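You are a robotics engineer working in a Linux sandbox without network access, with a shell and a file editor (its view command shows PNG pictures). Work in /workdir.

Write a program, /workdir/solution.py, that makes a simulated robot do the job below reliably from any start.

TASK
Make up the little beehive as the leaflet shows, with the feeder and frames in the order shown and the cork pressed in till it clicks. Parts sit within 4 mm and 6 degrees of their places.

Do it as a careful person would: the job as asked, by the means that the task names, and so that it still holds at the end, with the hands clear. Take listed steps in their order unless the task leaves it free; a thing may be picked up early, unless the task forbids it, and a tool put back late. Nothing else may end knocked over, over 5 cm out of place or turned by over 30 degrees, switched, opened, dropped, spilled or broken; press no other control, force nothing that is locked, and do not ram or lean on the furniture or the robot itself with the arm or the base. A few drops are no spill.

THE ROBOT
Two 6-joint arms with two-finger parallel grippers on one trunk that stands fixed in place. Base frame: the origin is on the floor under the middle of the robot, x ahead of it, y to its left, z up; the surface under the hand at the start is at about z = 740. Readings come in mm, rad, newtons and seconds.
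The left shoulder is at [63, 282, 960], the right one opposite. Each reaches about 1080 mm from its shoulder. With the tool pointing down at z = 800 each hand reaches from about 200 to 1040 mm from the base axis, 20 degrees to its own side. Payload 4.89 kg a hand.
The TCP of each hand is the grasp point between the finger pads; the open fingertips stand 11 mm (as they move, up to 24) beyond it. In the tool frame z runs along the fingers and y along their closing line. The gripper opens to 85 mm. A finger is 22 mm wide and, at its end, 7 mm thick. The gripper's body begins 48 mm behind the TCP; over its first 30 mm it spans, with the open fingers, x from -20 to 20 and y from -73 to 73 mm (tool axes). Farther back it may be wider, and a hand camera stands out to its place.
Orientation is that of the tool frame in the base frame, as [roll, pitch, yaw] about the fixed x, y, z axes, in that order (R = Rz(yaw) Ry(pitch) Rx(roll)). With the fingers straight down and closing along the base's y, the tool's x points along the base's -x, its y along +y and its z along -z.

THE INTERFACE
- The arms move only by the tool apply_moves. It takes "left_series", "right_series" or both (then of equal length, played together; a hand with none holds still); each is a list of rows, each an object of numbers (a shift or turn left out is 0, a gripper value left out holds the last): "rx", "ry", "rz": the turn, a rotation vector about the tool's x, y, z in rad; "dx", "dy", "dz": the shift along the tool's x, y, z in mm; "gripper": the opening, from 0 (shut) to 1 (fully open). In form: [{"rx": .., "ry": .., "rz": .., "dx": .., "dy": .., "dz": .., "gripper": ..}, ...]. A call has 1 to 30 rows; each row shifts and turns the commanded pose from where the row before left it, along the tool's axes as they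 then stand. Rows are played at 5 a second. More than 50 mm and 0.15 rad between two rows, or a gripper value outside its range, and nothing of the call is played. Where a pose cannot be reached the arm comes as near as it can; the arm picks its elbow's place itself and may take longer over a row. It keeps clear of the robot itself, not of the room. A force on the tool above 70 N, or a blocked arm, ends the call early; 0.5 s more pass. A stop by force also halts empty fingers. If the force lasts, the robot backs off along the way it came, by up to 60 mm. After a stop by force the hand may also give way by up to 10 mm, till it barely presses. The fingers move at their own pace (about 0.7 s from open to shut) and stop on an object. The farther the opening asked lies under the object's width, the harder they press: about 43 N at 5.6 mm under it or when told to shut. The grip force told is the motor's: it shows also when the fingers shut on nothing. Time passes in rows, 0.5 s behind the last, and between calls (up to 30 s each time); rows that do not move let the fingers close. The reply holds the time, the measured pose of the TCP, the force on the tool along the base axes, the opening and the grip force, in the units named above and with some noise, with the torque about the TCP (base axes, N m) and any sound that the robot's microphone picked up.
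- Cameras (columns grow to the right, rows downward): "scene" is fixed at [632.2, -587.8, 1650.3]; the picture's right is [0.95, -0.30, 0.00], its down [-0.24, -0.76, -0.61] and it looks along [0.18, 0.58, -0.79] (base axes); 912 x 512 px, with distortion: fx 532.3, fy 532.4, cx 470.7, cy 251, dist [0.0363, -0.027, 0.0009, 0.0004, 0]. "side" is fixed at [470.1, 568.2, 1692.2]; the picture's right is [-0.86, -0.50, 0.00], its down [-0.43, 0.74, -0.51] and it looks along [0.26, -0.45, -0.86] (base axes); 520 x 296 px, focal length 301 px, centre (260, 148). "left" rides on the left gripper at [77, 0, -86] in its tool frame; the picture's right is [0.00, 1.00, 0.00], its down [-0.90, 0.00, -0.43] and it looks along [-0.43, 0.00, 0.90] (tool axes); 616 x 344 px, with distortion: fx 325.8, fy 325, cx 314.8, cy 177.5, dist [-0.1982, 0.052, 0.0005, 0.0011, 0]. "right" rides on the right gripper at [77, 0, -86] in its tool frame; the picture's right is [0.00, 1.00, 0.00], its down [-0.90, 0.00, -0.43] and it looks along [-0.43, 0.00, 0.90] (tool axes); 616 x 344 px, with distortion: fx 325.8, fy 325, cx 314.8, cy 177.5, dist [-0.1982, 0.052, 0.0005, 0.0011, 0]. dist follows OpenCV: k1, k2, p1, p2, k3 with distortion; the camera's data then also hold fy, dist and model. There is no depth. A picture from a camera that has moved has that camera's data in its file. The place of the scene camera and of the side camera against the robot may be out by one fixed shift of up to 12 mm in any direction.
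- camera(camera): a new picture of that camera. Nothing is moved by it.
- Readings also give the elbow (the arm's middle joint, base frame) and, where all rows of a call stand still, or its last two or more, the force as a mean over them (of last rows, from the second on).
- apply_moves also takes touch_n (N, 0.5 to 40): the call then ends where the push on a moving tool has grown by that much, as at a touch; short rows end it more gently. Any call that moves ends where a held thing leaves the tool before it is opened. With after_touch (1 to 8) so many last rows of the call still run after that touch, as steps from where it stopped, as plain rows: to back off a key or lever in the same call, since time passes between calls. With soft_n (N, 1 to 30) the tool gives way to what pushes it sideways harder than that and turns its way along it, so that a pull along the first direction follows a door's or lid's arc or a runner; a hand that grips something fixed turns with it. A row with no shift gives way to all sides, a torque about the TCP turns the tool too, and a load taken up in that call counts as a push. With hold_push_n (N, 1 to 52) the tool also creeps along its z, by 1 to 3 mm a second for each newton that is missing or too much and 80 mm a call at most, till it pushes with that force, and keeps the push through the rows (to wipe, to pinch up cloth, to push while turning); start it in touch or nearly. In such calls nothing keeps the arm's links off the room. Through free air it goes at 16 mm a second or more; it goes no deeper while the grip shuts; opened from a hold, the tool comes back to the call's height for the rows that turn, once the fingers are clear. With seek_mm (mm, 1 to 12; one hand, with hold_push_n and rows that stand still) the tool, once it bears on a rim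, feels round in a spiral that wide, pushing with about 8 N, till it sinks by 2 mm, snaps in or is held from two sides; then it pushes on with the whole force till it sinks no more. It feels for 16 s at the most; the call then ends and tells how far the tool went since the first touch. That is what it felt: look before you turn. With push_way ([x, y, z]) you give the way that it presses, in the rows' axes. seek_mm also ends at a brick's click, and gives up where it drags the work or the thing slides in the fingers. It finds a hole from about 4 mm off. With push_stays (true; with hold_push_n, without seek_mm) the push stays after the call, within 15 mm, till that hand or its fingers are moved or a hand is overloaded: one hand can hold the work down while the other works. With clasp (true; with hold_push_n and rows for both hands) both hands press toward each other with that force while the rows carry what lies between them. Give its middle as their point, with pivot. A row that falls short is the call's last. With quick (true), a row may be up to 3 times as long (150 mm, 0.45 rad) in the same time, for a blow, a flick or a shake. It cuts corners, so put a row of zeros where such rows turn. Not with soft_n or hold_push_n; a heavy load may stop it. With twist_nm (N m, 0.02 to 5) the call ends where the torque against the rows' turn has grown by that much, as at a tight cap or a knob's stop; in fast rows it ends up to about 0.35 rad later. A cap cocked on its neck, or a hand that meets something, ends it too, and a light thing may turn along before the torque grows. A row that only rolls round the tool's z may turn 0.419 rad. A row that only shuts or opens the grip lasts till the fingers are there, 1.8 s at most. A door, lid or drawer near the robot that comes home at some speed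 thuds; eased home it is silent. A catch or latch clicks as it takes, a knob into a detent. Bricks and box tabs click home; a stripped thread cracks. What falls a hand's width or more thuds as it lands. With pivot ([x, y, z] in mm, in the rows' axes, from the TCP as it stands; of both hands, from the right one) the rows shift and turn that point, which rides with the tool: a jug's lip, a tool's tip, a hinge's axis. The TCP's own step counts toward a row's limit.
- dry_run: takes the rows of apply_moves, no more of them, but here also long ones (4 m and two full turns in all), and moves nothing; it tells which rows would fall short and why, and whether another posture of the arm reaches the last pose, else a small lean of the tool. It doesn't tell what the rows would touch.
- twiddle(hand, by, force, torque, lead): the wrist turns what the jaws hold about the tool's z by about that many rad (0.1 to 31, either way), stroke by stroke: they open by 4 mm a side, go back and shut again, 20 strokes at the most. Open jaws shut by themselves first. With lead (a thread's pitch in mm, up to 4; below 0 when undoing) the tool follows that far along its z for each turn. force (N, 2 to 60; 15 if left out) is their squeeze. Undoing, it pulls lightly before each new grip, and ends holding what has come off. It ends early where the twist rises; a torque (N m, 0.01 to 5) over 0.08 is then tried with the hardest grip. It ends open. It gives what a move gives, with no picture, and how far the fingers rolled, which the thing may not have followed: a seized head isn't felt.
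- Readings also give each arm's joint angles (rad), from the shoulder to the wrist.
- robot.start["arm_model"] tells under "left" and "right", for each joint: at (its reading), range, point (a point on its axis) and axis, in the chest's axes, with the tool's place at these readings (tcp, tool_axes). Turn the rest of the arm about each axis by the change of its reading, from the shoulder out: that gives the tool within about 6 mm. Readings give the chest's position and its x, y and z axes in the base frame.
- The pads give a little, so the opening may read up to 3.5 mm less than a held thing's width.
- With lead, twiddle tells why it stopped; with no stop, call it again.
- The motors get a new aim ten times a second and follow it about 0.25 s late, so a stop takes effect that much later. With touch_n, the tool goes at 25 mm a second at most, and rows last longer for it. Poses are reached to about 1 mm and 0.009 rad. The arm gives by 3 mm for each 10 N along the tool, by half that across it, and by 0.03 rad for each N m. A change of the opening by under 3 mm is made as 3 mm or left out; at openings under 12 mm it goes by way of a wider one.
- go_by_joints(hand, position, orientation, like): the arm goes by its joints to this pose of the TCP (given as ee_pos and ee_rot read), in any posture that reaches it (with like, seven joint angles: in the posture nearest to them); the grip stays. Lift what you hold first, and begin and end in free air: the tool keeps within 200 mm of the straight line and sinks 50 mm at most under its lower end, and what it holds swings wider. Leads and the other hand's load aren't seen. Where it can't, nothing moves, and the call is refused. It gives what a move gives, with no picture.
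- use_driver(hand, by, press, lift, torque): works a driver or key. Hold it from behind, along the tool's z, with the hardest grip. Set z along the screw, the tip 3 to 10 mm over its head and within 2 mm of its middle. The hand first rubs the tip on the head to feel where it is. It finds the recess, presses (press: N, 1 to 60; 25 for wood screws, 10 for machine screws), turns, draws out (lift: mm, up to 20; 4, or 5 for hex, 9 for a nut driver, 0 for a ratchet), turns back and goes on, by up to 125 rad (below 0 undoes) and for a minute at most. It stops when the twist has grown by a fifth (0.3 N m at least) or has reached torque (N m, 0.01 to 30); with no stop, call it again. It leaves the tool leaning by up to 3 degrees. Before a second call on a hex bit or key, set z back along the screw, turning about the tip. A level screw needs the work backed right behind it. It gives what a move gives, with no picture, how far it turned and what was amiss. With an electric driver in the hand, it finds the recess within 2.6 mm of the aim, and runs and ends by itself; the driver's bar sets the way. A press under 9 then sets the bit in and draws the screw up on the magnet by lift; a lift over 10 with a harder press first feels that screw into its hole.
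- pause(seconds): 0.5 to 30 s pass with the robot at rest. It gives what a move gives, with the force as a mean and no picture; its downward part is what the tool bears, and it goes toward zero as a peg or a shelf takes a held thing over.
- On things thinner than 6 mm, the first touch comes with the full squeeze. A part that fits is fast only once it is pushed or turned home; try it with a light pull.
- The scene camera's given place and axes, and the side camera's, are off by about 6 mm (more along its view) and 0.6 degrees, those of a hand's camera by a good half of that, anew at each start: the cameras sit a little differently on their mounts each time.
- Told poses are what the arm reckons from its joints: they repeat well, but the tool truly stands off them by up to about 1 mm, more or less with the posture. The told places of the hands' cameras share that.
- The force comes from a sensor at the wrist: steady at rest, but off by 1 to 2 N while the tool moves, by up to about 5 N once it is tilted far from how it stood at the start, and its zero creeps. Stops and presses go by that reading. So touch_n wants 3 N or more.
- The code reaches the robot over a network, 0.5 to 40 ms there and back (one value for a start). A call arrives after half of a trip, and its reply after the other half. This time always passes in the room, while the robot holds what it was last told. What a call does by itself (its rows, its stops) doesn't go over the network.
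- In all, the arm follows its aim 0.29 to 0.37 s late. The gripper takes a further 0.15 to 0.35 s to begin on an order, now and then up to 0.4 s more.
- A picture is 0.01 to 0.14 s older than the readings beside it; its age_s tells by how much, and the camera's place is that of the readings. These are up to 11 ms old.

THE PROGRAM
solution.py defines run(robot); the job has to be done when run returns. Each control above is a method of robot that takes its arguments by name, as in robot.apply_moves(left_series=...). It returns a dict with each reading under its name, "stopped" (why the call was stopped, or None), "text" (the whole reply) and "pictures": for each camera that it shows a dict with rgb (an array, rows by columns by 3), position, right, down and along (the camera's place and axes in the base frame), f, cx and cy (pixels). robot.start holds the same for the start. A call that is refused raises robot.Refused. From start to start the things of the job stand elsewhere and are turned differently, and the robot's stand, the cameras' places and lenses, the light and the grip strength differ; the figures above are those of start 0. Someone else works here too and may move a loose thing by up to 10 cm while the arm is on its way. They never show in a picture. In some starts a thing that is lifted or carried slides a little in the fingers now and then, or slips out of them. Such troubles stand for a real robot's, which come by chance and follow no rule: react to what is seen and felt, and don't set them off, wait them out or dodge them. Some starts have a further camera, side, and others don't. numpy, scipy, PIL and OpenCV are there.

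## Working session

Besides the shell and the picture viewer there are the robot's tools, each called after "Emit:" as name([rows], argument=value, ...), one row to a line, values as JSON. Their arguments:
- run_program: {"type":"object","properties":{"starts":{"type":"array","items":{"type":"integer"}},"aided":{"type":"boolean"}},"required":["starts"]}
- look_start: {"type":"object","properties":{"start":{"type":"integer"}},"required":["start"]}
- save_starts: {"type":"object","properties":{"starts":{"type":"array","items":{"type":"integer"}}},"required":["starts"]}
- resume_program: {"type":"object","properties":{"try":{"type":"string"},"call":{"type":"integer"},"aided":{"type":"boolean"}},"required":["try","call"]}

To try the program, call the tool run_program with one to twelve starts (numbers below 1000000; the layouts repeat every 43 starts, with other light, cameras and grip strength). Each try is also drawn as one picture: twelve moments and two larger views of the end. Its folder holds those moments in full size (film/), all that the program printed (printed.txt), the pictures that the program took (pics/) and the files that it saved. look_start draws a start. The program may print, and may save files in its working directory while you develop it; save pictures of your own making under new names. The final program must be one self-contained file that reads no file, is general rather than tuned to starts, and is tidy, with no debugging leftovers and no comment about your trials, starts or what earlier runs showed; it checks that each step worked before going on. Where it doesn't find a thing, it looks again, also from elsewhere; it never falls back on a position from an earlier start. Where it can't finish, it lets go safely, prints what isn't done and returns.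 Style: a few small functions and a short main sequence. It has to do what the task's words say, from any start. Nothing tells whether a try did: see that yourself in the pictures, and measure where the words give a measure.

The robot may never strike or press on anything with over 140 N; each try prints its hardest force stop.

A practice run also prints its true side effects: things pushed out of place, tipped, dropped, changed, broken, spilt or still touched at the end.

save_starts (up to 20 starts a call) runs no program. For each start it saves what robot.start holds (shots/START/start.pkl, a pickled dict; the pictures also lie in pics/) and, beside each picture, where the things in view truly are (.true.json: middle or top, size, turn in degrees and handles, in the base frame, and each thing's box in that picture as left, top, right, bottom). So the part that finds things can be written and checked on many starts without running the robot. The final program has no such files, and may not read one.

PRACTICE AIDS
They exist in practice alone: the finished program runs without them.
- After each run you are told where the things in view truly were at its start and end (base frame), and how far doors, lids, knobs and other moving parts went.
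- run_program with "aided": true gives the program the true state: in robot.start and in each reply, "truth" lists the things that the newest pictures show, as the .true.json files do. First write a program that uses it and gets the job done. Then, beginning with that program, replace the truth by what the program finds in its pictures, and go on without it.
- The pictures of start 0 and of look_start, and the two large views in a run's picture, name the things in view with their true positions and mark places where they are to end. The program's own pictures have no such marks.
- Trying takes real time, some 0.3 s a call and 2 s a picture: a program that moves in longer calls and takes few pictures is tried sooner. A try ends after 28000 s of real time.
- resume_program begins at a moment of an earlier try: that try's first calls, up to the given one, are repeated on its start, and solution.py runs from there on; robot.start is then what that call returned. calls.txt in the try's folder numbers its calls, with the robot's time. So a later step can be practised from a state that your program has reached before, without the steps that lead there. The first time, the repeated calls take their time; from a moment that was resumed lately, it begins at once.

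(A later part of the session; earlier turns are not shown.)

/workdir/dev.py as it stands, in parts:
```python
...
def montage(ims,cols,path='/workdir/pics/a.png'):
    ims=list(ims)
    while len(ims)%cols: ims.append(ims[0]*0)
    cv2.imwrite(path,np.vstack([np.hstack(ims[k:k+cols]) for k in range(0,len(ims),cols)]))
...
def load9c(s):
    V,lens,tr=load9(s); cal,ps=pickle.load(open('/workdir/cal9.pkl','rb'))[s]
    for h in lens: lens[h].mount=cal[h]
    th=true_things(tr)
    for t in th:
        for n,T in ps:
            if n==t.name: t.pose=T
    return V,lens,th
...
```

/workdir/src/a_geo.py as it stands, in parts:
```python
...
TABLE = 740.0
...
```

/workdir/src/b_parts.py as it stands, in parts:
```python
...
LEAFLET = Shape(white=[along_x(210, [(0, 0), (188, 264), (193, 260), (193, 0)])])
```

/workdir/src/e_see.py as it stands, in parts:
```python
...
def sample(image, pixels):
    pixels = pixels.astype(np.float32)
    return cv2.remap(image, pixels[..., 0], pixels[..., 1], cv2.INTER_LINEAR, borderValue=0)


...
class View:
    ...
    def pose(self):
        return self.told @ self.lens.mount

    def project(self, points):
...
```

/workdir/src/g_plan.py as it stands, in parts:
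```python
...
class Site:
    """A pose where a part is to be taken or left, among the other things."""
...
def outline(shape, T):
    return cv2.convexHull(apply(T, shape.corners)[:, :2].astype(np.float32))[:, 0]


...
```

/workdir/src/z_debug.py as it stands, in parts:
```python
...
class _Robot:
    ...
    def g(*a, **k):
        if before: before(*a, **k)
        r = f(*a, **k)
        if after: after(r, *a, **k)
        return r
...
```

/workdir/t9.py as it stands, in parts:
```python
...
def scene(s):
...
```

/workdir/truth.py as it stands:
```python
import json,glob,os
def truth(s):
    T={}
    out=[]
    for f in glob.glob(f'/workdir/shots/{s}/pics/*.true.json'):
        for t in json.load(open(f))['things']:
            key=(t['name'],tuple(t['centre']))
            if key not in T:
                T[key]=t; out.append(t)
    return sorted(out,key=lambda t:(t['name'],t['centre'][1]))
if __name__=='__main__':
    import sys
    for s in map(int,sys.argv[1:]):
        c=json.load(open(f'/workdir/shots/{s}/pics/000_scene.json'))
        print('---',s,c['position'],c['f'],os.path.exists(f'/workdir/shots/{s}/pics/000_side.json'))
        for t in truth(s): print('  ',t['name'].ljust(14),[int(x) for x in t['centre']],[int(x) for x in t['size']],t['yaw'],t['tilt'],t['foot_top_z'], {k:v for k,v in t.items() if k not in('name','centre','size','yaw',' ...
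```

```bash
cd /workdir && cat runs/014_start6/log.txt | cut -c1-220
```

```text
[0 0s 0r] SURVEY
[22 41s 56r]  spot body 0.58 err[-3.2  3.2  0.5] y0.1 t0.0/0
[22 41s 57r]  spot roof 0.67 err[-4.4  1.1 -0. ] y0.1 t0.0/0
[22 41s 58r]  spot hive 0.62 err[-2.5  1.8 -0. ] y-0.5 t0.0/0
[22 41s 59r]  spot holder 0.51 err[-3.6  3.6  0.5] y-0.2 t0.0/0
[22 41s 60r]  spot crown board 0.72 err[-3.   2.1  0.5] y-0.0 t0.0/0
[22 41s 65r]  spot leaflet 0.65 at[1093.  -11.  872.] y-89 t0
[22 41s 65r]  spot honey frame 0.78 err[-0.2 -0.2  0.5] y-0.2 t0.0/0
[22 41s 65r]  spot honey frame 0.76 err[0.4 0.7 0.5] y-0.1 t0.0/0
[22 41s 66r]  spot brood frame 0.73 err[0.1 0.5 0.5] y0.1 t0.0/0
[22 41s 66r]  spot brood frame 0.69 err[0.2 0.  0.5] y-0.1 t0.0/0
[22 41s 66r]  spot feeder 0.74 err[-0.4  0.5  0.5] y0.0 t0.0/0
[22 41s 66r]  spot entrance bar 0.87 err[-0.5  0.4 -0. ] y-0.2 t0.0/0
[22 41s 66r]  spot cork 0.8 err[-0.5 -0.2  0.3] y18.2 t0.0/0
[34 85s 121r] surveyed [('hive', 'err[-0.7 -0.4 -0. ] y-0.4 t0.0/0'), ('holder', 'err[-0.8  0.1  0.5] y-0.0 t0.0/0')] [array([-0.5,  0.7,  2. , -0.3, -0.3, -0.1]), array([ 0.4, -0.2, -3.3, -0.2,  0. , -0.2])]
[34 85s 122r] PICK entrance bar left final cost 2.2 lean 0 hold [ 40.    0.   26.9 180.    0.    0. ] rise 24
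[37 94s 134r]  refind entrance bar [12] 0.89 moved 1.2 err[-0.6 -0.7 -0. ] y-0.2 t0.0/0
[39 100s 141r]  refind entrance bar [13] 0.87 moved 0.3 err[-0.4 -0.6 -0. ] y-0.2 t0.0/0
[46 109s 154r]  load [14] 0.84 d [ 0.1 -0.6  0.   0.  -0.  -0. ] err[-0.8 -0.8  0.2] y-0.2 t0.0/0 w 14.0
[48 113s 162r]  load [15] 0.86 d [0.4 0.6 0.  0.  0.  0. ] err[ 0.1 -0.7  0.3] y0.3 t0.1/0 w 14.0
[48 113s 162r]  refind hive [15] 0.79 moved 0.4 err[-0.3 -0.3 -0. ] y-0.5 t0.0/0
[50 116s 167r]  load [16] 0.84 d [-0.2  0.   0.  -0.  -0.  -0. ] err[-0.3  0.1  0.5] y-0.2 t0.1/0 w 14.0
[50 116s 167r]  refind hive [16] 0.73 moved 0.3 err[-0.  -0.5 -0. ] y-0.6 t0.0/0
[54 122s 181r]   stop left row 12 : touch  [624.8, 70.7, 791.0] [-0.2, -0.1, 0.3] 14.0
[54 122s 181r]  down [-0.4  0.3  1.  -0.1  0.  -0.2]
[55 122s 182r]  load [17] 0.79 d [-0.  -0.2  0.  -0.  -0.  -0.1] err[-0.  -0.3 -0.1] y0.3 t0.1/0 w 14.0
[55 122s 182r]  refind hive [17] 0.76 moved 0.0 err[-0.  -0.4 -0. ] y-0.6 t0.0/0
[61 137s 197r]  refind hive [18, 19] 0.81 moved 0.6 err[-0.6 -0.5 -0. ] y-0.5 t0.0/0
[61 137s 197r] VERIFY entrance bar True 0.84 [-0.8  0.7 -0.   0.   0.  -0.3] err[-0.3 -0.6 -1. ] y0.2 t0.0/0
[61 137s 197r] ADDED entrance bar [ -0.8 -74.8  23.    0.    0.   -0.3]
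[61 137s 198r] PICK body left final cost 0.3 lean 0 hold [ -0.   75.  107.4   0.  180.    0. ] rise 24
[64 143s 206r]  refind body [20] 0.76 moved 0.2 err[-1.1 -0.2  0.5] y0.2 t0.0/0
[66 149s 214r]  refind body [21] 0.69 moved 0.2 err[-0.9 -0.1  0.5] y0.2 t0.0/0
[73 159s 229r]  load [22] 0.88 d [-0.5  0.1 15.7 -1.8  0.2 -0.1] err[-0.7  0.2 -1. ] y0.4 t2.2/2 w 14.0
[75 170s 253r]  post True [ 580. -213. 1090.]
[77 170s 255r]  load [23, 24] 0.83 d [ 0.8 -0.9 -0.3 -1.2  0.2 -0.1] err[-1.1 -0.6  0.1] y0.3 t1.1/1 w 14.0
[77 170s 255r]  refind hive [23, 24] 0.69 moved 0.4 err[-0.4 -0.2 -0. ] y-0.5 t0.0/0
[80 173s 262r]  load [25, 26] 0.85 d [ 0.1  0.  -0.   0.  -0.   0.1] err[-0.8 -0.8 -0.8] y-0.2 t0.2/1 w 14.0
[80 173s 263r]  refind hive [25, 26] 0.56 moved 0.2 err[-0.4 -0.3 -0. ] y-0.7 t0.0/0
[84 180s 278r]   stop left row 11 : touch  [665.1, 70.4, 902.5] [-1.0, 0.3, -3.2] 14.0
[84 180s 278r]  down [-0.1 -0.3  0.8 -0.4  0.2 -0. ]
[86 180s 280r]  load [27, 28] 0.87 d [ 0.1 -0.  -0.  -0.1 -0.  -0. ] err[-1.1  0.1  0.2] y0.4 t0.3/0 w 14.0
[86 180s 281r]  refind hive [27, 28] 0.51 moved 1.5 err[ 1.1  0.1 -0. ] y-0.4 t0.0/0
[93 199s 301r]  refind hive [29, 30] 0.46 moved 1.3 err[-0.1 -0.5 -0. ] y-0.1 t0.0/0
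[93 199s 301r] VERIFY body True 0.77 [-0.8  0.4  0.   0.  -0.  -0.6] err[-1.5 -0.8 -0.5] y0.3 t0.0/0
[93 199s 301r] ADDED body [  0.8  -0.4  39.    0.    0.  179.4]
[93 199s 302r] PICK feeder left final cost 3.3 lean 0 hold [   0.    14.    13.2 -127.3 -127.3   -0. ] rise 112
[96 205s 311r]  refind feeder [31] 0.89 moved 0.5 err[-0.6 -0.4  0.5] y-0.1 t0.0/0
[98 209s 315r]  refind feeder [32] 0.88 moved 0.2 err[-0.4 -0.4  0.5] y-0.0 t0.0/0
[105 222s 332r]  load [33] 0.82 d [ 0.   0.1  0.  -0.  -0.  -0. ] err[ 0.2 -0.1 -0.2] y-0.0 t0.1/0 w 20.0
[107 228s 346r]  load [34] 0.86 d [-0.4 -0.6  0.  -0.   0.   0. ] err[-0.7 -1.  -0. ] y0.3 t0.2/0 w 20.0
[107 228s 346r]  refind hive [34] 0.76 moved 0.5 err[-0. -1.  0.] y-0.2 t0.0/0
[109 234s 358r]  load [35] 0.89 d [ 0. -0. -0. -0.  0.  0.] err[-0.4 -0.9 -0.7] y0.3 t0.1/0 w 20.0
[109 234s 358r]  refind hive [35] 0.7 moved 0.2 err[ 0.1 -0.8 -0. ] y-0.2 t0.0/0
[113 240s 370r]   stop left row 11 : touch  [586.6, 11.3, 904.9] [-0.1, 0.2, 0.1] 20.0
[113 240s 370r]  down [ 0.4 -0.8  0.5 -0.1 -0.1 -0.1]
[114 240s 371r]  load [36] 0.87 d [-0.1  0.3 -0.   0.  -0.   0. ] err[-0.5 -0.4 -0.7] y0.1 t0.2/0 w 20.0
[114 240s 371r]  refind hive [36] 0.7 moved 0.2 err[ 0.  -0.9  0. ] y-0.2 t0.0/0
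[120 252s 389r]  refind hive [37, 38] 0.77 moved 0.6 err[-0.5 -0.6  0. ] y-0.2 t0.0/0
[120 252s 389r] VERIFY feeder True 0.83 [ 1.1 -0.9 -0.  -0.   0.   0. ] err[-0.8 -0.2 -0.2] y0.2 t0.0/0
[120 252s 389r] ADDED feeder [ 75.7  -0.2 151.3  -0.    0.  179.5]
[120 252s 389r] PICK brood frame left final cost 1.3 lean 0 hold [   0.    14.    13.2 -127.3 -127.3   -0. ] rise 112
[123 259s 399r]  refind brood frame [39] 0.72 moved 0.2 err[-0.3 -0.2  0.5] y-0.1 t0.0/0
[125 263s 405r]  refind brood frame [40] 0.64 moved 0.1 err[-0.3 -0.2  0.5] y-0.1 t0.0/0
[132 276s 428r]  load [41] 0.75 d [ 0.1 -0.2 -0.   0.  -0.   0. ] err[-0.4 -0.8 -0.4] y-0.1 t0.0/0 w 20.0
[134 282s 441r]  load [42] 0.76 d [ 0.1 -0.7  0.  -0.   0.1  0.3] err[-1.1 -1.6  3.6] y-0.2 t0.0/2 w 20.0
[134 282s 442r]  refind hive [42] 0.75 moved 0.5 err[-1.  -0.8  0. ] y-0.2 t0.0/0
[136 288s 453r]  load [43] 0.77 d [-0.5 -0.1  0.  -0.   0.1  0. ] err[-0.7 -1.7  2.8] y0.3 t0.1/2 w 20.0
[136 288s 453r]  refind hive [43] 0.66 moved 0.4 err[-0.6 -0.7  0. ] y-0.1 t0.0/0
[140 294s 466r]   stop left row 8 : touch  [661.5, 8.2, 911.0] [0.4, 0.3, -1.3] 20.0
[140 294s 466r]  down [ 0.1 -0.7  6.7  0.1 -0.1 -0.2]
[141 294s 467r]  load [44] 0.85 d [-0.2  0.1  0.   0.   0.  -0.1] err[-0.8 -1.8  3.5] y0.3 t0.1/2 w 20.0
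[141 294s 468r]  refind hive [44] 0.67 moved 0.1 err[-0.6 -0.9  0.1] y-0.1 t0.0/0
[143 296s 473r]  load [45] 0.78 d [-0.1 -0.1  0.1  0.   0.   0.1] err[-1.2 -2.2  3. ] y-0.4 t0.5/2 w 20.0
[143 296s 473r]  refind hive [45] 0.68 moved 0.1 err[-0.6 -0.9  0.1] y-0.1 t0.0/0
[147 302s 485r]   stop left row 8 : touch  [661.7, 9.8, 910.7] [-0.2, 0.2, -0.9] 20.0
[147 302s 485r]  down [ 0.4 -0.3  6.3  0.   0.2  0.3]
[148 302s 486r]  load [46] 0.87 d [-0.3  0.1  0.   0.   0.1 -0. ] err[-0.8 -1.6  3.1] y-0.4 t0.2/2 w 20.0
[148 302s 487r]  refind hive [46] 0.67 moved 0.1 err[-0.6 -0.8  0.1] y-0.1 t0.0/0
[154 315s 505r]  refind hive [47, 48] 0.77 moved 0.2 err[-0.5 -0.7  0.1] y-0.2 t0.0/0
[154 315s 505r] VERIFY brood frame True 0.74 [ 0.8  1.   0.  -0.  -0.   0.4] err[-0.1 -0.1 -0.1] y-0.3 t0.0/0
[154 315s 505r] ADDED brood frame [ -0.   -1.3 151.3   0.    0.  179.9]
[154 315s 506r] PICK brood frame left final cost 3.1 lean 0 hold [   0.    14.    13.2 -127.3 -127.3   -0. ] rise 112
[157 320s 514r]  refind brood frame [49] 0.76 moved 0.4 err[-0.2 -0.7  0.5] y-0.1 t0.0/0
[159 324s 519r]  refind brood frame [50] 0.67 moved 0.2 err[-0.2 -0.5  0.5] y-0.1 t0.0/0
[164 335s 537r]  load [51] 0.71 d [-0.3 -0.1  0.   0.  -0.   0. ] err[ 0.1  0.  -0.5] y-0.1 t0.1/0 w 20.0
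[166 340s 549r]  load [52] 0.76 d [-0.2 -0.7 -0.  -0.  -0.   0. ] err[-0.9 -0.1  0.2] y0.4 t0.3/0 w 20.0
[166 340s 550r]  refind hive [52] 0.69 moved 0.7 err[-1.2 -0.8  0.1] y-0.2 t0.0/0
[168 346s 561r]  load [53] 0.78 d [-0.2  0.3 -0.   0.  -0.   0. ] err[-1.1 -0.1  0.1] y0.0 t0.4/0 w 20.0
[168 346s 561r]  refind hive [53] 0.6 moved 0.1 err[-1.3 -0.8  0.1] y-0.2 t0.0/0
[172 352s 573r]   stop left row 10 : touch  [699.0, 6.9, 906.3] [0.5, 0.3, -1.1] 20.0
[172 352s 573r]  down [0.5 0.2 2.  0.2 0.4 0.2]
[173 352s 574r]  load [54] 0.84 d [-0.1 -0.1 -0.  -0.   0.   0. ] err[-0.6 -0.6 -0. ] y0.4 t0.5/0 w 20.0
[173 352s 574r]  refind hive [54] 0.57 moved 0.1 err[-1.1 -0.9  0.1] y-0.1 t0.0/0
[179 365s 594r]  refind hive [55, 56] 0.78 moved 0.5 err[-0.8 -0.5  0.2] y-0.1 t0.0/0
[179 365s 594r] VERIFY brood frame True 0.76 [ 0.2 -0.5 -0.   0.  -0.   0. ] err[-0.  -1.1 -0. ] y0.3 t0.0/0
[179 365s 594r] ADDED brood frame [-37.4   0.6 151.3   0.    0.  179.5]
[179 365s 595r] PICK honey frame left final cost 3.4 lean 0 hold [   0.    14.    13.2 -127.3 -127.3   -0. ] rise 112
[182 372s 603r]  refind honey frame [57] 0.85 moved 0.4 err[-0.4 -0.7  0.5] y-0.1 t0.0/0
[184 376s 608r]  refind honey frame [58] 0.84 moved 0.2 err[-0.5 -0.5  0.5] y-0.1 t0.0/0
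[191 388s 629r]  load [59] 0.82 d [-0.1 -0.1  0.   0.   0.   0.1] err[ 0.  -0.  -0.1] y-0.1 t0.0/0 w 20.0
[193 394s 642r]  load [60] 0.88 d [-0.3  0.3  0.  -0.   0.   0. ] err[-0.6  0.1  0.4] y0.2 t0.2/0 w 20.0
[193 394s 643r]  refind hive [60] 0.71 moved 0.5 err[-1.  -0.1  0.2] y-0.2 t0.0/0
[195 400s 656r]  load [61] 0.88 d [-0.3  0.  -0.  -0.  -0.  -0. ] err[-0.9  0.  -0.3] y0.2 t0.1/0 w 20.0
[195 400s 656r]  refind hive [61] 0.7 moved 0.2 err[-1.   0.1  0.2] y-0.1 t0.0/0
[199 407s 669r]   stop left row 10 : touch  [621.6, -18.5, 905.5] [0.1, -0.7, -0.1] 20.0
[199 407s 669r]  down [-0.3  0.4  0.3 -0.   0.  -0.2]
[200 407s 670r]  load [62] 0.85 d [-0.4  0.2  0.   0.   0.   0. ] err[-1.2  0.6 -0.7] y0.1 t0.1/0 w 20.0
[200 407s 670r]  refind hive [62] 0.66 moved 0.1 err[-0.9  0.   0.2] y-0.1 t0.1/0
[207 425s 697r]  refind hive [63, 64] 0.77 moved 0.5 err[-0.8 -0.4  0.2] y-0.2 t0.0/0
[207 425s 698r] VERIFY honey frame True 0.84 [-0.3  0.1 -0.   0.  -0.  -0.1] err[ 0.1 -0.  -0. ] y0.1 t0.0/0
[207 425s 698r] ADDED honey frame [ 38.5  -0.6 151.3  -0.   -0.   -0.7]
[207 425s 698r] PICK honey frame left final cost 2.5 lean 0 hold [   0.    14.    13.2 -127.3 -127.3   -0. ] rise 112
[210 432s 707r]  refind honey frame [65] 0.86 moved 0.2 err[-0.2 -0.   0.5] y-0.1 t0.0/0
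[212 436s 713r]  refind honey frame [66] 0.84 moved 0.1 err[-0.1  0.   0.5] y-0.1 t0.0/0
[219 449s 734r]  load [67] 0.83 d [-0.  -0.4 -0.  -0.   0.  -0. ] err[-0.6 -0.2  0.5] y-0.1 t0.1/0 w 20.0
[221 454s 746r]  load [68] 0.88 d [-0.3  0.7  0.  -0.  -0.   0.1] err[-0.7  0.2 -0.2] y0.0 t0.2/0 w 20.0
[221 454s 747r]  refind hive [68] 0.68 moved 0.8 err[-1.4  0.   0.2] y-0.1 t0.1/0
[223 460s 758r]  load [69] 0.9 d [-0.1  0.1 -0.  -0.   0.   0. ] err[-0.4 -0.2 -0.3] y-0.5 t0.0/0 w 20.0
[223 460s 758r]  refind hive [69] 0.55 moved 0.3 err[-1.7  0.   0.2] y-0.1 t0.1/0
[227 466s 772r]   stop left row 11 : touch  [735.1, -22.9, 905.7] [0.3, 0.5, 0.6] 20.0
[227 466s 772r]  down [-0.5  0.2  0.5 -0.  -0.2  0.1]
[228 466s 772r]  load [70] 0.84 d [-0.3 -0.3 -0.  -0.  -0.   0. ] err[-0.5  0.3  0.5] y0.4 t0.2/0 w 20.0
[228 466s 773r]  refind hive [70] 0.51 moved 0.1 err[-1.7 -0.1  0.2] y-0.1 t0.1/0
[235 485s 799r]  refind hive [71, 72] 0.78 moved 0.7 err[-1.2 -0.7  0.2] y-0.1 t0.1/0
[235 485s 800r] VERIFY honey frame True 0.79 [-0.4 -0.2  0.  -0.   0.   0.1] err[-0.3 -0.3  0.1] y0.5 t0.1/0
[235 485s 800r] ADDED honey frame [-75.6   0.2 151.3  -0.    0.   -0.4]
[236 491s 808r] PICK crown board right final cost 0.7 lean 0 hold [ -0.    0.   29.9   0.  180.    0. ] rise 24
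[239 497s 816r]  refind crown board [73] 0.84 moved 0.5 err[-0.4 -0.3  0.5] y-0.1 t0.0/0
[241 503s 825r]  refind crown board [74] 0.7 moved 0.3 err[-0.3 -0.3  0.5] y-0.4 t0.0/0
[248 513s 840r]  load [75] 0.79 d [ 0.   0.1  0.1  0.  -0.1 -0.2] err[-0.3 -0.5  0.1] y-0.1 t0.1/0 w 46.0
[250 524s 862r]  post True [ 580.  234. 1140.]
[252 524s 863r]  load [76, 77] 0.85 d [-0.  -0.9  0.  -0.  -0.1 -0.1] err[-0.6  0.1 -0.4] y0.5 t0.2/0 w 46.0
[252 524s 864r]  refind hive [76, 77] 0.55 moved 1.2 err[-0.  -0.8  0.2] y-0.2 t0.1/0
[255 527s 871r]  load [78, 79] 0.85 d [ 0.   0.4  0.1 -0.  -0.  -0.1] err[-0.9  0.5 -0.2] y0.1 t0.3/1 w 46.0
[255 527s 872r]  refind hive [78, 79] 0.59 moved 0.2 err[ 0.1 -0.8  0.2] y-0.3 t0.1/0
[259 534s 886r]   stop right row 7 : touch  [660.6, -5.9, 925.2] [0.4, -0.4, -1.1] 46.0
[259 534s 886r]  down [ 0.  -0.2  0.8 -0.1 -0.3 -0.1]
[261 534s 888r]  load [80, 81] 0.86 d [-0.  -0.3  0.  -0.  -0.   0. ] err[-1.4 -0.5 -0.5] y0.1 t0.3/0 w 46.0
[261 534s 889r]  refind hive [80, 81] 0.55 moved 7.1 err[5.4 4.  0.2] y3.6 t0.1/0
[268 552s 915r]  refind hive [82, 83] 0.46 moved 6.0 err[0.5 0.6 0.2] y-0.3 t0.1/0
[268 552s 915r] VERIFY crown board True 0.88 [ 0.  -1.7  0.  -0.   0.  -0.1] err[-1.1 -0.2 -0.3] y-0.0 t0.1/0
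[268 552s 916r] ADDED crown board [  0.8   1.3 154.   -0.    0.  179.3]
[268 552s 917r] PICK cork right final cost 1.1 lean 0 hold [  -0.    -0.    37.9 -127.3  127.3    0. ] rise 24
[271 559s 926r]  refind cork [84] 0.68 moved 0.5 err[-0.7 -0.2  0.3] y17.4 t0.0/0
[273 566s 936r]  refind cork [85] 0.71 moved 0.5 err[-0.4 -0.6  0.3] y17.2 t0.0/0
[280 576s 951r]  load [86] 0 d [ 0.   1.   0.   0.  -0.  -0.1] err[-0.4 -0.4  0.3] y17.3 t0.0/0 w 31.6
[283 585s 968r]  load [87] 0 d [-0.8 -0.8 -0.1 -0.  -0.1  0.1] err[-0.5  0.7  0.3] y17.1 t0.4/0 w 31.6
[283 585s 968r]  refind hive [87] 0.78 moved 0.4 err[0.5 0.2 0.2] y-0.3 t0.1/0
[285 588s 973r]  load [88] 0 d [ 0.2  0.3  0.  -0.   0.   0. ] err[-0.1  0.5  0.3] y16.5 t0.4/0 w 31.6
[285 588s 974r]  refind hive [88] 0.76 moved 0.3 err[0.4 0.5 0.2] y-0.3 t0.1/0
[289 594s 986r]   stop right row 9 : touch  [661.2, -5.7, 945.4] [-0.3, -0.3, 1.2] 31.6
[289 594s 986r]  down [-0.5  0.3  1.9  0.4 -0.  -0. ]
[290 594s 987r]  load [89] 0 d [-0.4 -0.4 -0.  -0.   0.   0.2] err[-0.8  0.2 -0.5] y16.7 t0.4/0 w 31.6
[290 594s 988r]  refind hive [89] 0.74 moved 0.2 err[0.4 0.4 0.2] y-0.3 t0.1/0
[295 604s 1004r]   stop right row 11 : touch  [661.0, -6.9, 957.2] [0.7, 0.3, 1.3] 0.0
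[296 606s 1012r]    right  HEARD snap [660.9, -6.8, 955.8] [-2.1, -1.9, 19.8] 0.0
[297 609s 1016r]  press snap
[301 618s 1032r]  refind hive [90, 91] 0.82 moved 0.1 err[0.4 0.3 0.2] y-0.3 t0.1/0
[301 618s 1032r] VERIFY cork True 0.66 [-0.4  0.2  0.   0.   0.  -0. ] err[-0.7 -0.6 -0.4] y17.0 t0.1/0
[301 618s 1033r] ADDED cork [  0.3   1.3 165.   -0.    0.   29.3]
[301 618s 1033r] PICK roof right final cost 0.5 lean 0 hold [ -0.    0.   91.3   0.  180.    0. ] rise 24
[304 625s 1042r]  refind roof [92] 0.79 moved 0.4 err[-0.5 -0.3 -0. ] y-0.0 t0.0/0
[306 631s 1051r]  refind roof [93] 0.79 moved 0.2 err[-0.5 -0.6 -0. ] y0.0 t0.0/0
[313 641s 1065r]  load [94] 0.93 d [ 0.1  0.4  0.   0.  -0.  -0.1] err[-0.3 -0.4 -0.5] y0.1 t0.0/0 w 18.0
[316 653s 1090r]  post True [ 581.  234. 1160.]
[318 653s 1091r]  load [95, 96] 0.93 d [-0.  -0.5  0.   0.  -0.  -0.1] err[-1.2  0.2  0.2] y-0.0 t0.1/0 w 18.0
[318 653s 1093r]  refind hive [95, 96] 0.53 moved 1.6 err[-0.6 -0.9  0.2] y-0.3 t0.1/0
[321 657s 1101r]  load [97, 98] 0.92 d [-0.   0.2 -0.  -0.   0.  -0. ] err[-0.8 -0.2 -0.5] y-0.0 t0.1/0 w 18.0
[321 657s 1102r]  refind hive [97, 98] 0.46 moved 0.3 err[-0.5 -1.2  0.2] y-0.3 t0.1/0
[325 668s 1124r]   stop right row 26 : touch  [660.9, -6.4, 978.6] [0.1, -0.1, -2.0] 18.0
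[325 668s 1124r]  down [ 0.9 -0.3  0.7  0.   0.  -0.1]
[327 668s 1126r]  load [99, 100] 0.92 d [ 0.  -0.1 -0.  -0.   0.   0. ] err[-1.2  0.1 -0.1] y-0.0 t0.0/0 w 18.0
[327 668s 1128r]  refind hive [99, 100] 0.45 moved 0.7 err[-0.8 -0.6  0.2] y-0.5 t0.1/0
[334 686s 1157r]  refind hive [101, 102] 0.43 moved 1.8 err[-0.3  1.1  0.2] y-0.9 t0.1/0
[334 686s 1157r] VERIFY roof True 0.81 [ 1.2 -2.4 -0.   0.   0.   0.5] err[-0.9  0.4 -0.8] y0.0 t0.1/0
[334 686s 1158r] ADDED roof [ -0.3   2.1 146.   -0.    0.  179.9]
[335 693s 1166r] END
```

```bash
cd /workdir && ls shots/3 shots/3/pics && python -c "
import cv2,numpy as np,glob
ims=[]
for s in range(0,42):
    im=cv2.imread(glob.glob(f'shots/{s}/pics/*scene.png')[0]); im=cv2.resize(im,(304,171),interpolation=cv2.INTER_AREA); cv2.putText(im,str(s),(3,14),0,.5,(0,255,255),1); ims.append(im)
cv2.imwrite('pics/a.png',np.vstack([np.hstack(ims[k:k+6]) for k in range(0,42,6)]))"
```

```text
shots/3:
pics
start.pkl

shots/3/pics:
000_left.json
000_left.png
000_left.true.json
000_right.json
000_right.png
000_right.true.json
000_scene.json
000_scene.png
000_scene.true.json
000_side.json
000_side.png
000_side.true.json
```

View /workdir/pics/a.png

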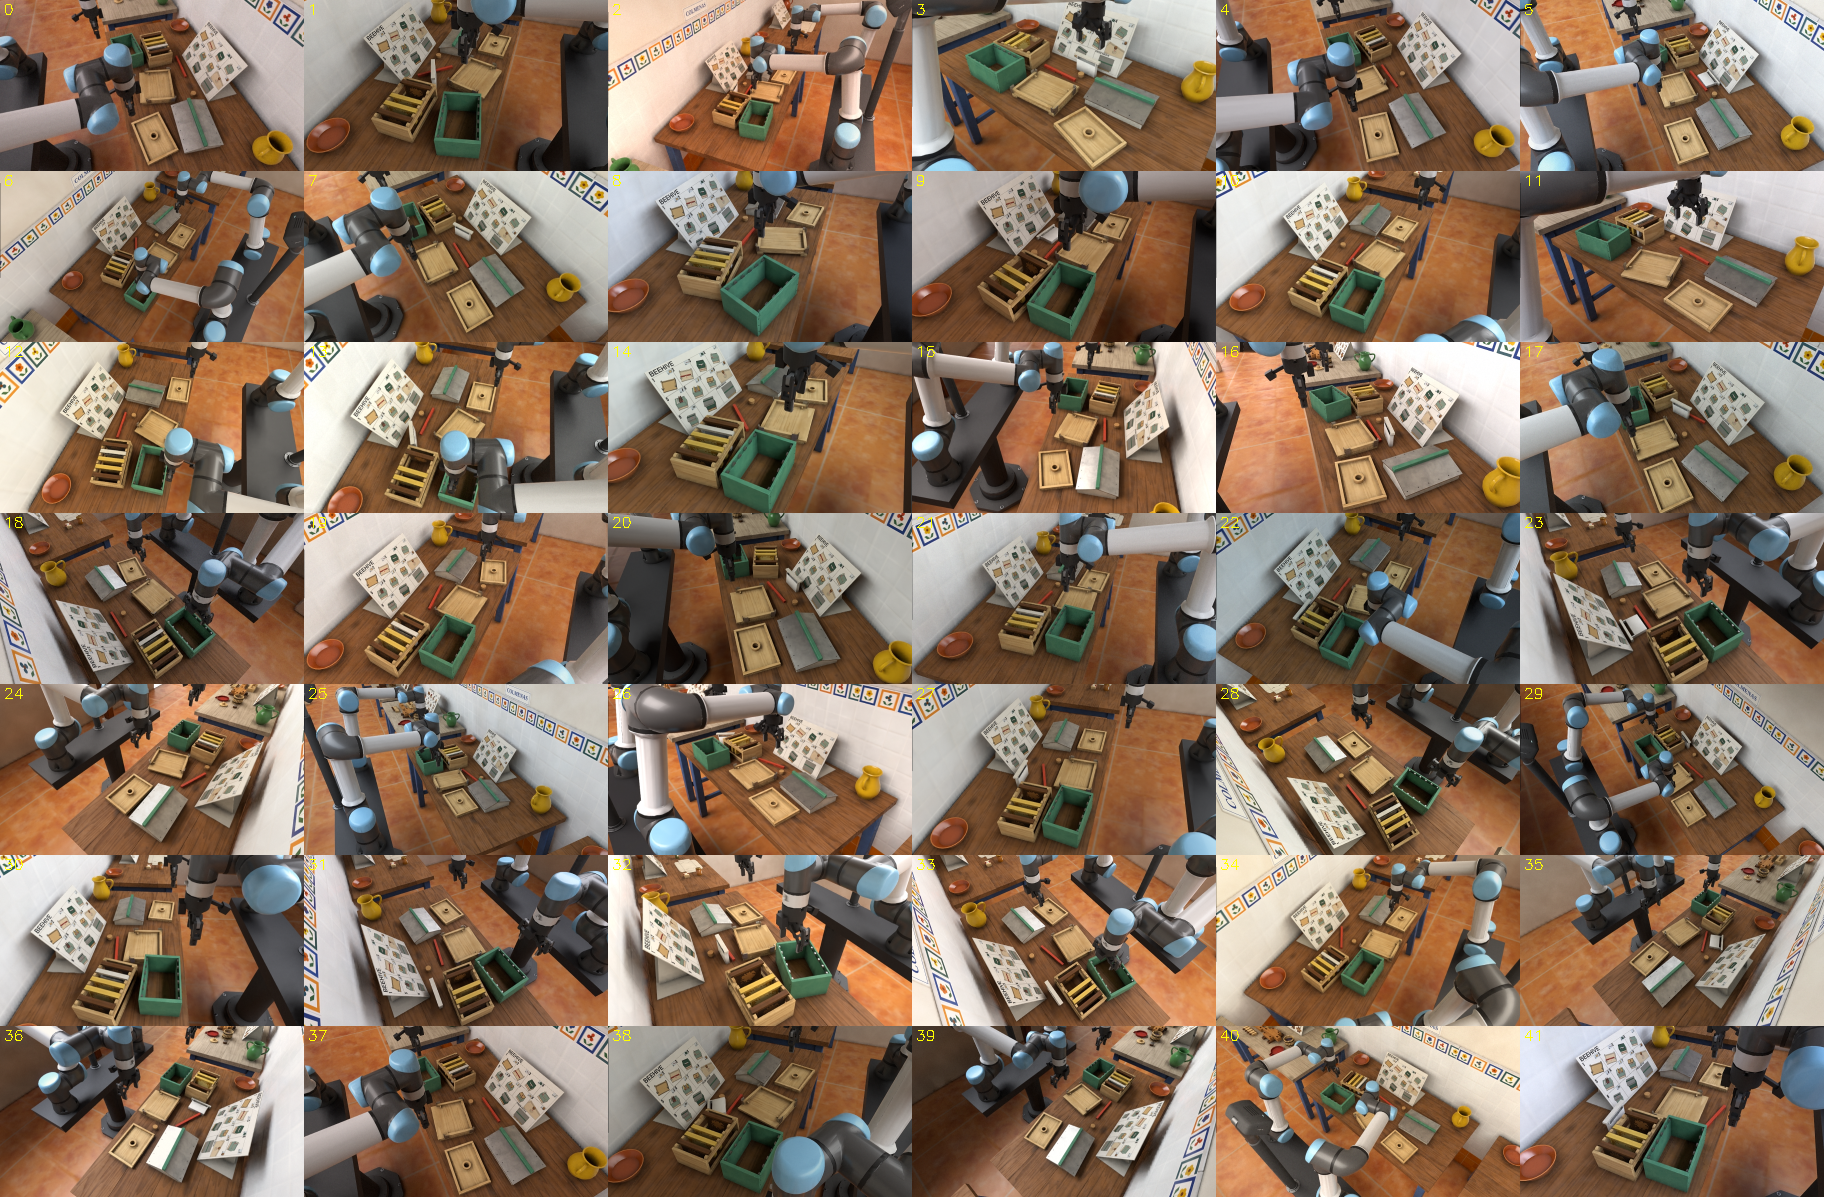

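```bash
cd /workdir && python rv.py 015_start3 0.8 3 34r 36r 38r 43r 45r 47r 52r 54r 56r 61r 63r 65r 71r 73r 75r 89r 91r 93r
```

```text
(no output)
```

View /workdir/pics/a.png

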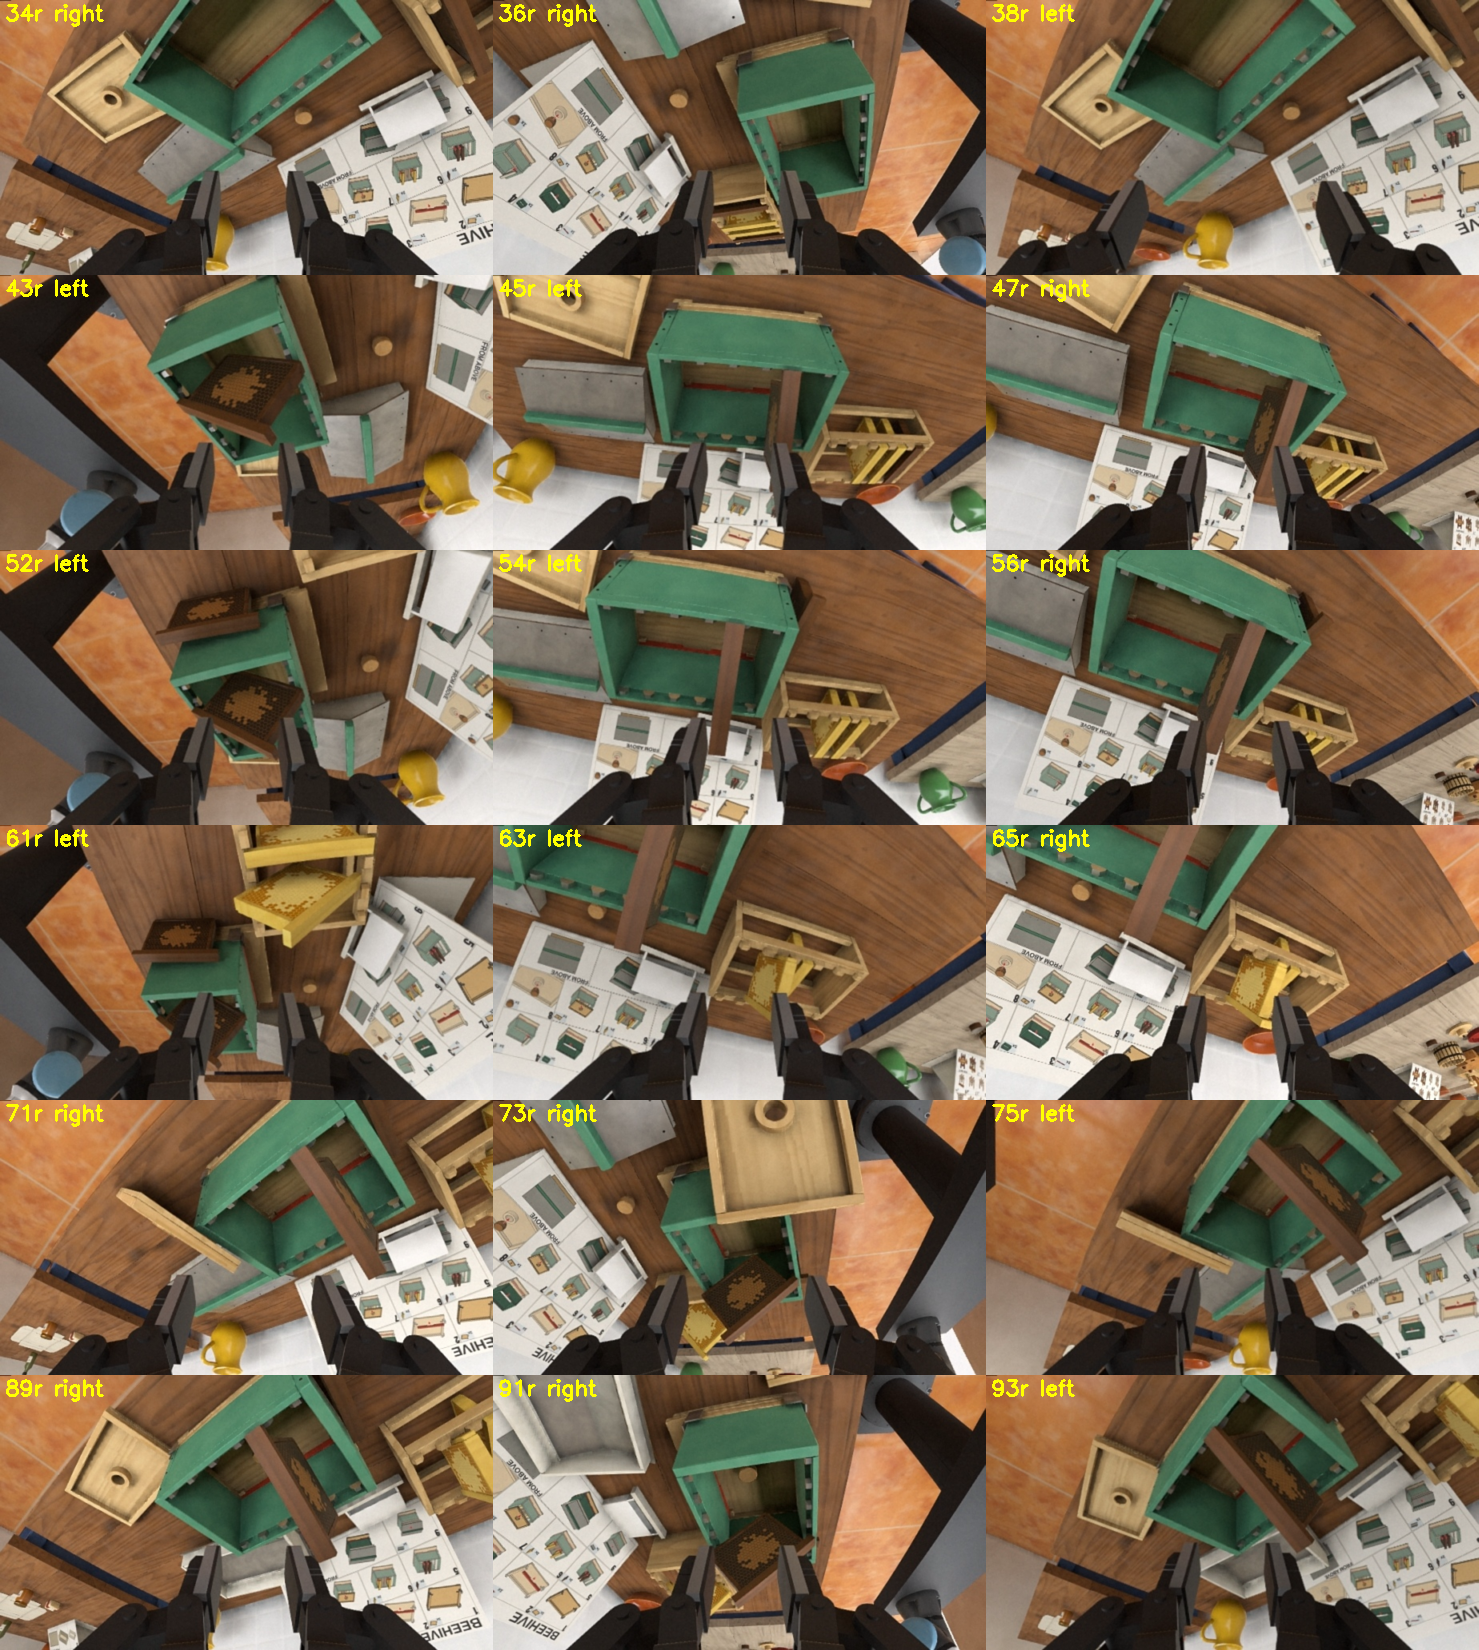

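```bash
cd /workdir && sed -n 15,60p runs/015_start7/log.txt | cut -c1-200; python rv.py 015_start7 1.0 3 14a 15a 16a 17a 18r 19r; python -c "import cv2; print(cv2.__version__, hasattr(cv2,'createLineSegmentDetector'))"
```

```text
[33 86s 105r] surveyed [('hive', 'err[-0.8  0.2 -0. ] y0.2 t0.0/0'), ('holder', 'err[-0.5 -0.2  0.5] y-0.0 t0.0/0')] [array([-1.8, -0.7, -3.7, -0.2,  0.4,  0.3]), array([-1.6, -0.2, -3.6,  0. , -0.4, 
[34 95s 116r] PICK entrance bar right final cost 2.0 lean 0 hold [-40.    0.   26.9   0.  180.    0. ] rise 24
[37 102s 125r]  refind entrance bar [12] 0.89 moved 0.7 err[-0.5  0.4 -0. ] y0.3 t0.0/0
[39 107s 135r]  refind entrance bar [13] 0.86 moved 0.2 err[-0.4  0.5 -0. ] y0.3 t0.0/0
[44 114s 150r]  load [14] 0.81 d [ 0.3  0.3  0.  -0.   0.  -0. ] err[-0.5  0.2  0.3] y0.4 t0.0/0 w 14.1
[46 117s 155r]  load [15] 0.86 d [ 0.3 -0.3  0.   0.   0.   0.2] err[-0.1  0.3 -0.3] y0.1 t0.0/0 w 14.1
[46 117s 155r]  refind hive [15] 0.71 moved 0.3 err[-1.   0.2  0. ] y0.3 t0.0/0
[48 120s 161r]  load [16] 0.85 d [-0.2  0.2 -0.  -0.   0.   0. ] err[-0.3  0.2  1.7] y0.1 t0.0/2 w 14.1
[48 120s 161r]  refind hive [16] 0.68 moved 0.1 err[-1.  0.  0.] y0.3 t0.0/0
[52 127s 177r]   stop right row 11 : touch  [680.7, -198.7, 793.8] [0.2, -0.3, 0.6] 14.1
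[52 127s 177r]  down [ 0.  -0.3  4.6 -0.2 -0.5  0.3]
[53 127s 178r]  load [17] 0.82 d [ 0.4  0.3 -0.  -0.  -0.  -0.3] err[-0.7 -0.3 -1.3] y-0.1 t0.5/3 w 14.1
[53 127s 178r]  refind hive [17] 0.64 moved 0.1 err[-1.1  0.   0. ] y0.4 t0.0/0
[59 143s 207r]  refind hive [18, 19] 0.78 moved 0.1 err[-1.   0.1  0. ] y0.3 t0.0/0
[59 143s 207r] VERIFY entrance bar False 0.72 [ 0.5 -7.6  0.   0.   0.  -1.7] err[-0.8  0.1  0. ] y-0.4 t0.0/90
[59 143s 208r] PICK entrance bar right final cost 2.0 lean 0 hold [ 40.    0.   26.9 180.    0.    0. ] rise 48
[63 154s 223r]  refind entrance bar [20] 0.68 moved 0.5 err[-0.4 -0.2  0. ] y-0.5 t0.0/90
[65 158s 230r]  refind entrance bar [21] 0.64 moved 0.3 err[-0.3  0.   0. ] y-0.5 t0.0/90
[72 169s 245r]  load [22] 0.83 d [ 0.5  0.2 -6.6  0.4 -0.4  0.1] err[-0.3  0.6  7.1] y0.5 t0.6/90 w 15.7
[72 169s 245r] STUCK there was no way to set the entrance bar down score 0.83 in ['do_step', 'advance', 'seat', 'carry']
[73 171s 250r] STUCK there was no way to set the entrance bar down score 0.83 in ['do_step', 'recover', 'set_aside', 'carry']
[74 176s 258r]   stop right row 11 : touch  [696.3, -119.0, 790.1] [-0.3, -0.1, 1.6] 15.7
[77 185s 271r] SURVEY
[94 210s 315r] surveyed [('hive', 'err[-1.  -0.4  0. ] y0.2 t0.0/0'), ('holder', 'err[-0.5 -0.2  0.5] y0.0 t0.0/0')] [array([-1.8, -0.7, -3.7, -0.2,  0.4,  0.3]), array([-1.6, -0.2, -3.6,  0. , -0.4, 
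[94 210s 315r] PICK entrance bar right final cost 1.6 lean 8 hold [  36.6    0.    28.2 -179.6   -0.   -12.6] rise 40
[97 219s 323r]  refind entrance bar [31] 0.74 moved 2.8 err[-0.4  2.4  6.9] y0.3 t0.6/90
[99 223s 332r]  refind entrance bar [32] 0.71 moved 2.3 err[-0.5  0.2  6.9] y0.4 t0.6/90
[106 234s 347r]  load [33] 0.8 d [-0.   0.4 -0.   0.  -0.  -0.1] err[0.4 0.3 7.4] y0.5 t0.6/90 w 15.7
[109 243s 362r]  load [34] 0.77 d [-0.1 -0.2 -0.  -0.   0.  -0. ] err[-0.3 -0.9  7.3] y0.4 t0.3/90 w 15.7
[109 243s 362r]  refind hive [34] 0.67 moved 0.7 err[-1.1  0.3  0. ] y0.5 t0.0/0
[111 246s 368r]  load [35] 0.8 d [ 0.2  0.1  0.  -0.   0.   0.2] err[-0.2 -0.6  7.3] y0.1 t0.3/90 w 15.7
[111 246s 368r]  refind hive [35] 0.65 moved 0.3 err[-1.  0.  0.] y0.4 t0.0/0
[115 252s 380r]   stop right row 9 : touch  [681.0, -195.5, 798.3] [0.1, -0.7, 0.6] 15.7
[115 252s 380r]  down [ 0.1  0.7  6.7  0.2  0.1 -0.1]
[116 252s 381r]  load [36] 0.83 d [-0.1  0.3 -0.   0.  -0.  -0.1] err[-0.1 -0.7  6.7] y0.4 t0.3/90 w 15.7
[116 252s 381r]  refind hive [36] 0.67 moved 0.2 err[-0.8  0.2  0. ] y0.2 t0.0/0
[118 255s 387r]  load [37] 0.79 d [ 0.1 -0.2 -0.  -0.   0.   0.1] err[-0.4 -0.4  7. ] y0.4 t0.3/89 w 15.7
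[118 255s 387r]  refind hive [37] 0.64 moved 0.2 err[-1.  0.  0.] y0.4 t0.0/0
[122 261s 400r]   stop right row 9 : touch  [680.3, -196.7, 798.3] [-0.7, -0.6, 1.5] 15.7
[122 261s 400r]  down [ 0.3 -0.1  6.7  0.1  0.1 -0.1]
[123 261s 401r]  load [38] 0.79 d [-0.  -0.1  0.   0.   0.  -0.1] err[-0.5 -1.   6.7] y0.4 t0.2/90 w 15.7
[123 261s 401r]  refind hive [38] 0.67 moved 0.2 err[-1.2  0.1  0. ] y0.6 t0.0/0
[125 264s 407r]  load [39] 0.8 d [ 0.   0.2  0.  -0.   0.   0. ] err[-0.5  0.   6.5] y0.4 t0.3/90 w 15.7
[125 264s 407r]  refind hive [39] 0.66 moved 0.3 err[-1.1  0.1  0. ] y0.3 t0.0/0
[129 270s 427r]   stop right row 10 : touch  [680.2, -193.4, 798.5] [-0.2, -0.1, 1.0] 15.7
[129 270s 427r]  down [-0.9 -0.4  6.9  0.2  0.1  0.1]
4.12.0 True
```

View /workdir/pics/a.png

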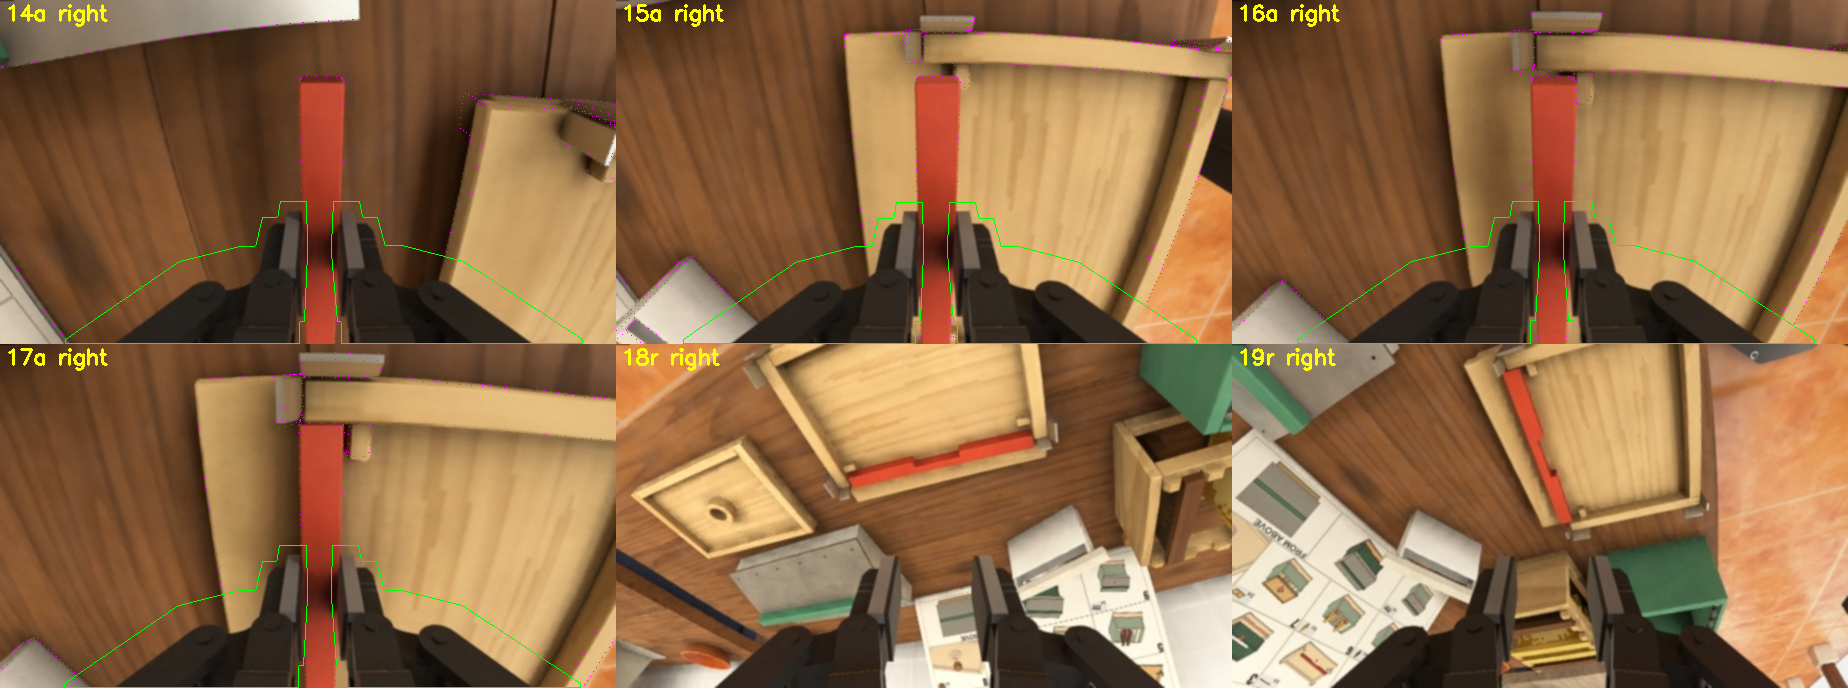

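```bash
cd /workdir
cat > t23.py <<'E'
from dev import *
ims=[]
for s in (0,2,12,27,36,38):
    V,lens,th=load9c(s); g=np.mgrid[1400:300:-2.5,950:-950:-2.5].transpose(1,2,0); P=np.dstack([g,np.full(g.shape[:2],TABLE)])
    best=np.full(g.shape[:2],1e9); im=np.zeros((*g.shape[:2],3),np.uint8)
    for v in V:
        px=v.project(P); ok=sample(v.free,px)>.99; d=norm(P[...,:2]-v.pose[:2,3],axis=2); m=ok&(d<best); best[m]=d[m]; im[m]=sample(v.rgb,px)[m][:,::-1]
    area=cv2.convexHull(np.vstack([outline(t.shape,t.pose) for t in th if t.shape is not LEAFLET]))[:,0]
    cv2.polylines(im,[np.c_[(950-area[:,1])/2.5,(1400-area[:,0])/2.5].astype(np.int32)],True,(255,0,255),1)
    for y in range(-900,901,100): cv2.line(im,(int((950-y)/2.5),430),(int((950-y)/2.5),440),(0,255,255),1)
    cv2.putText(im,str(s),(5,20),0,.7,(0,255,255),2); ims.append(im)
montage(ims,2)
E
python t23.py
```

```text
(no output)
```

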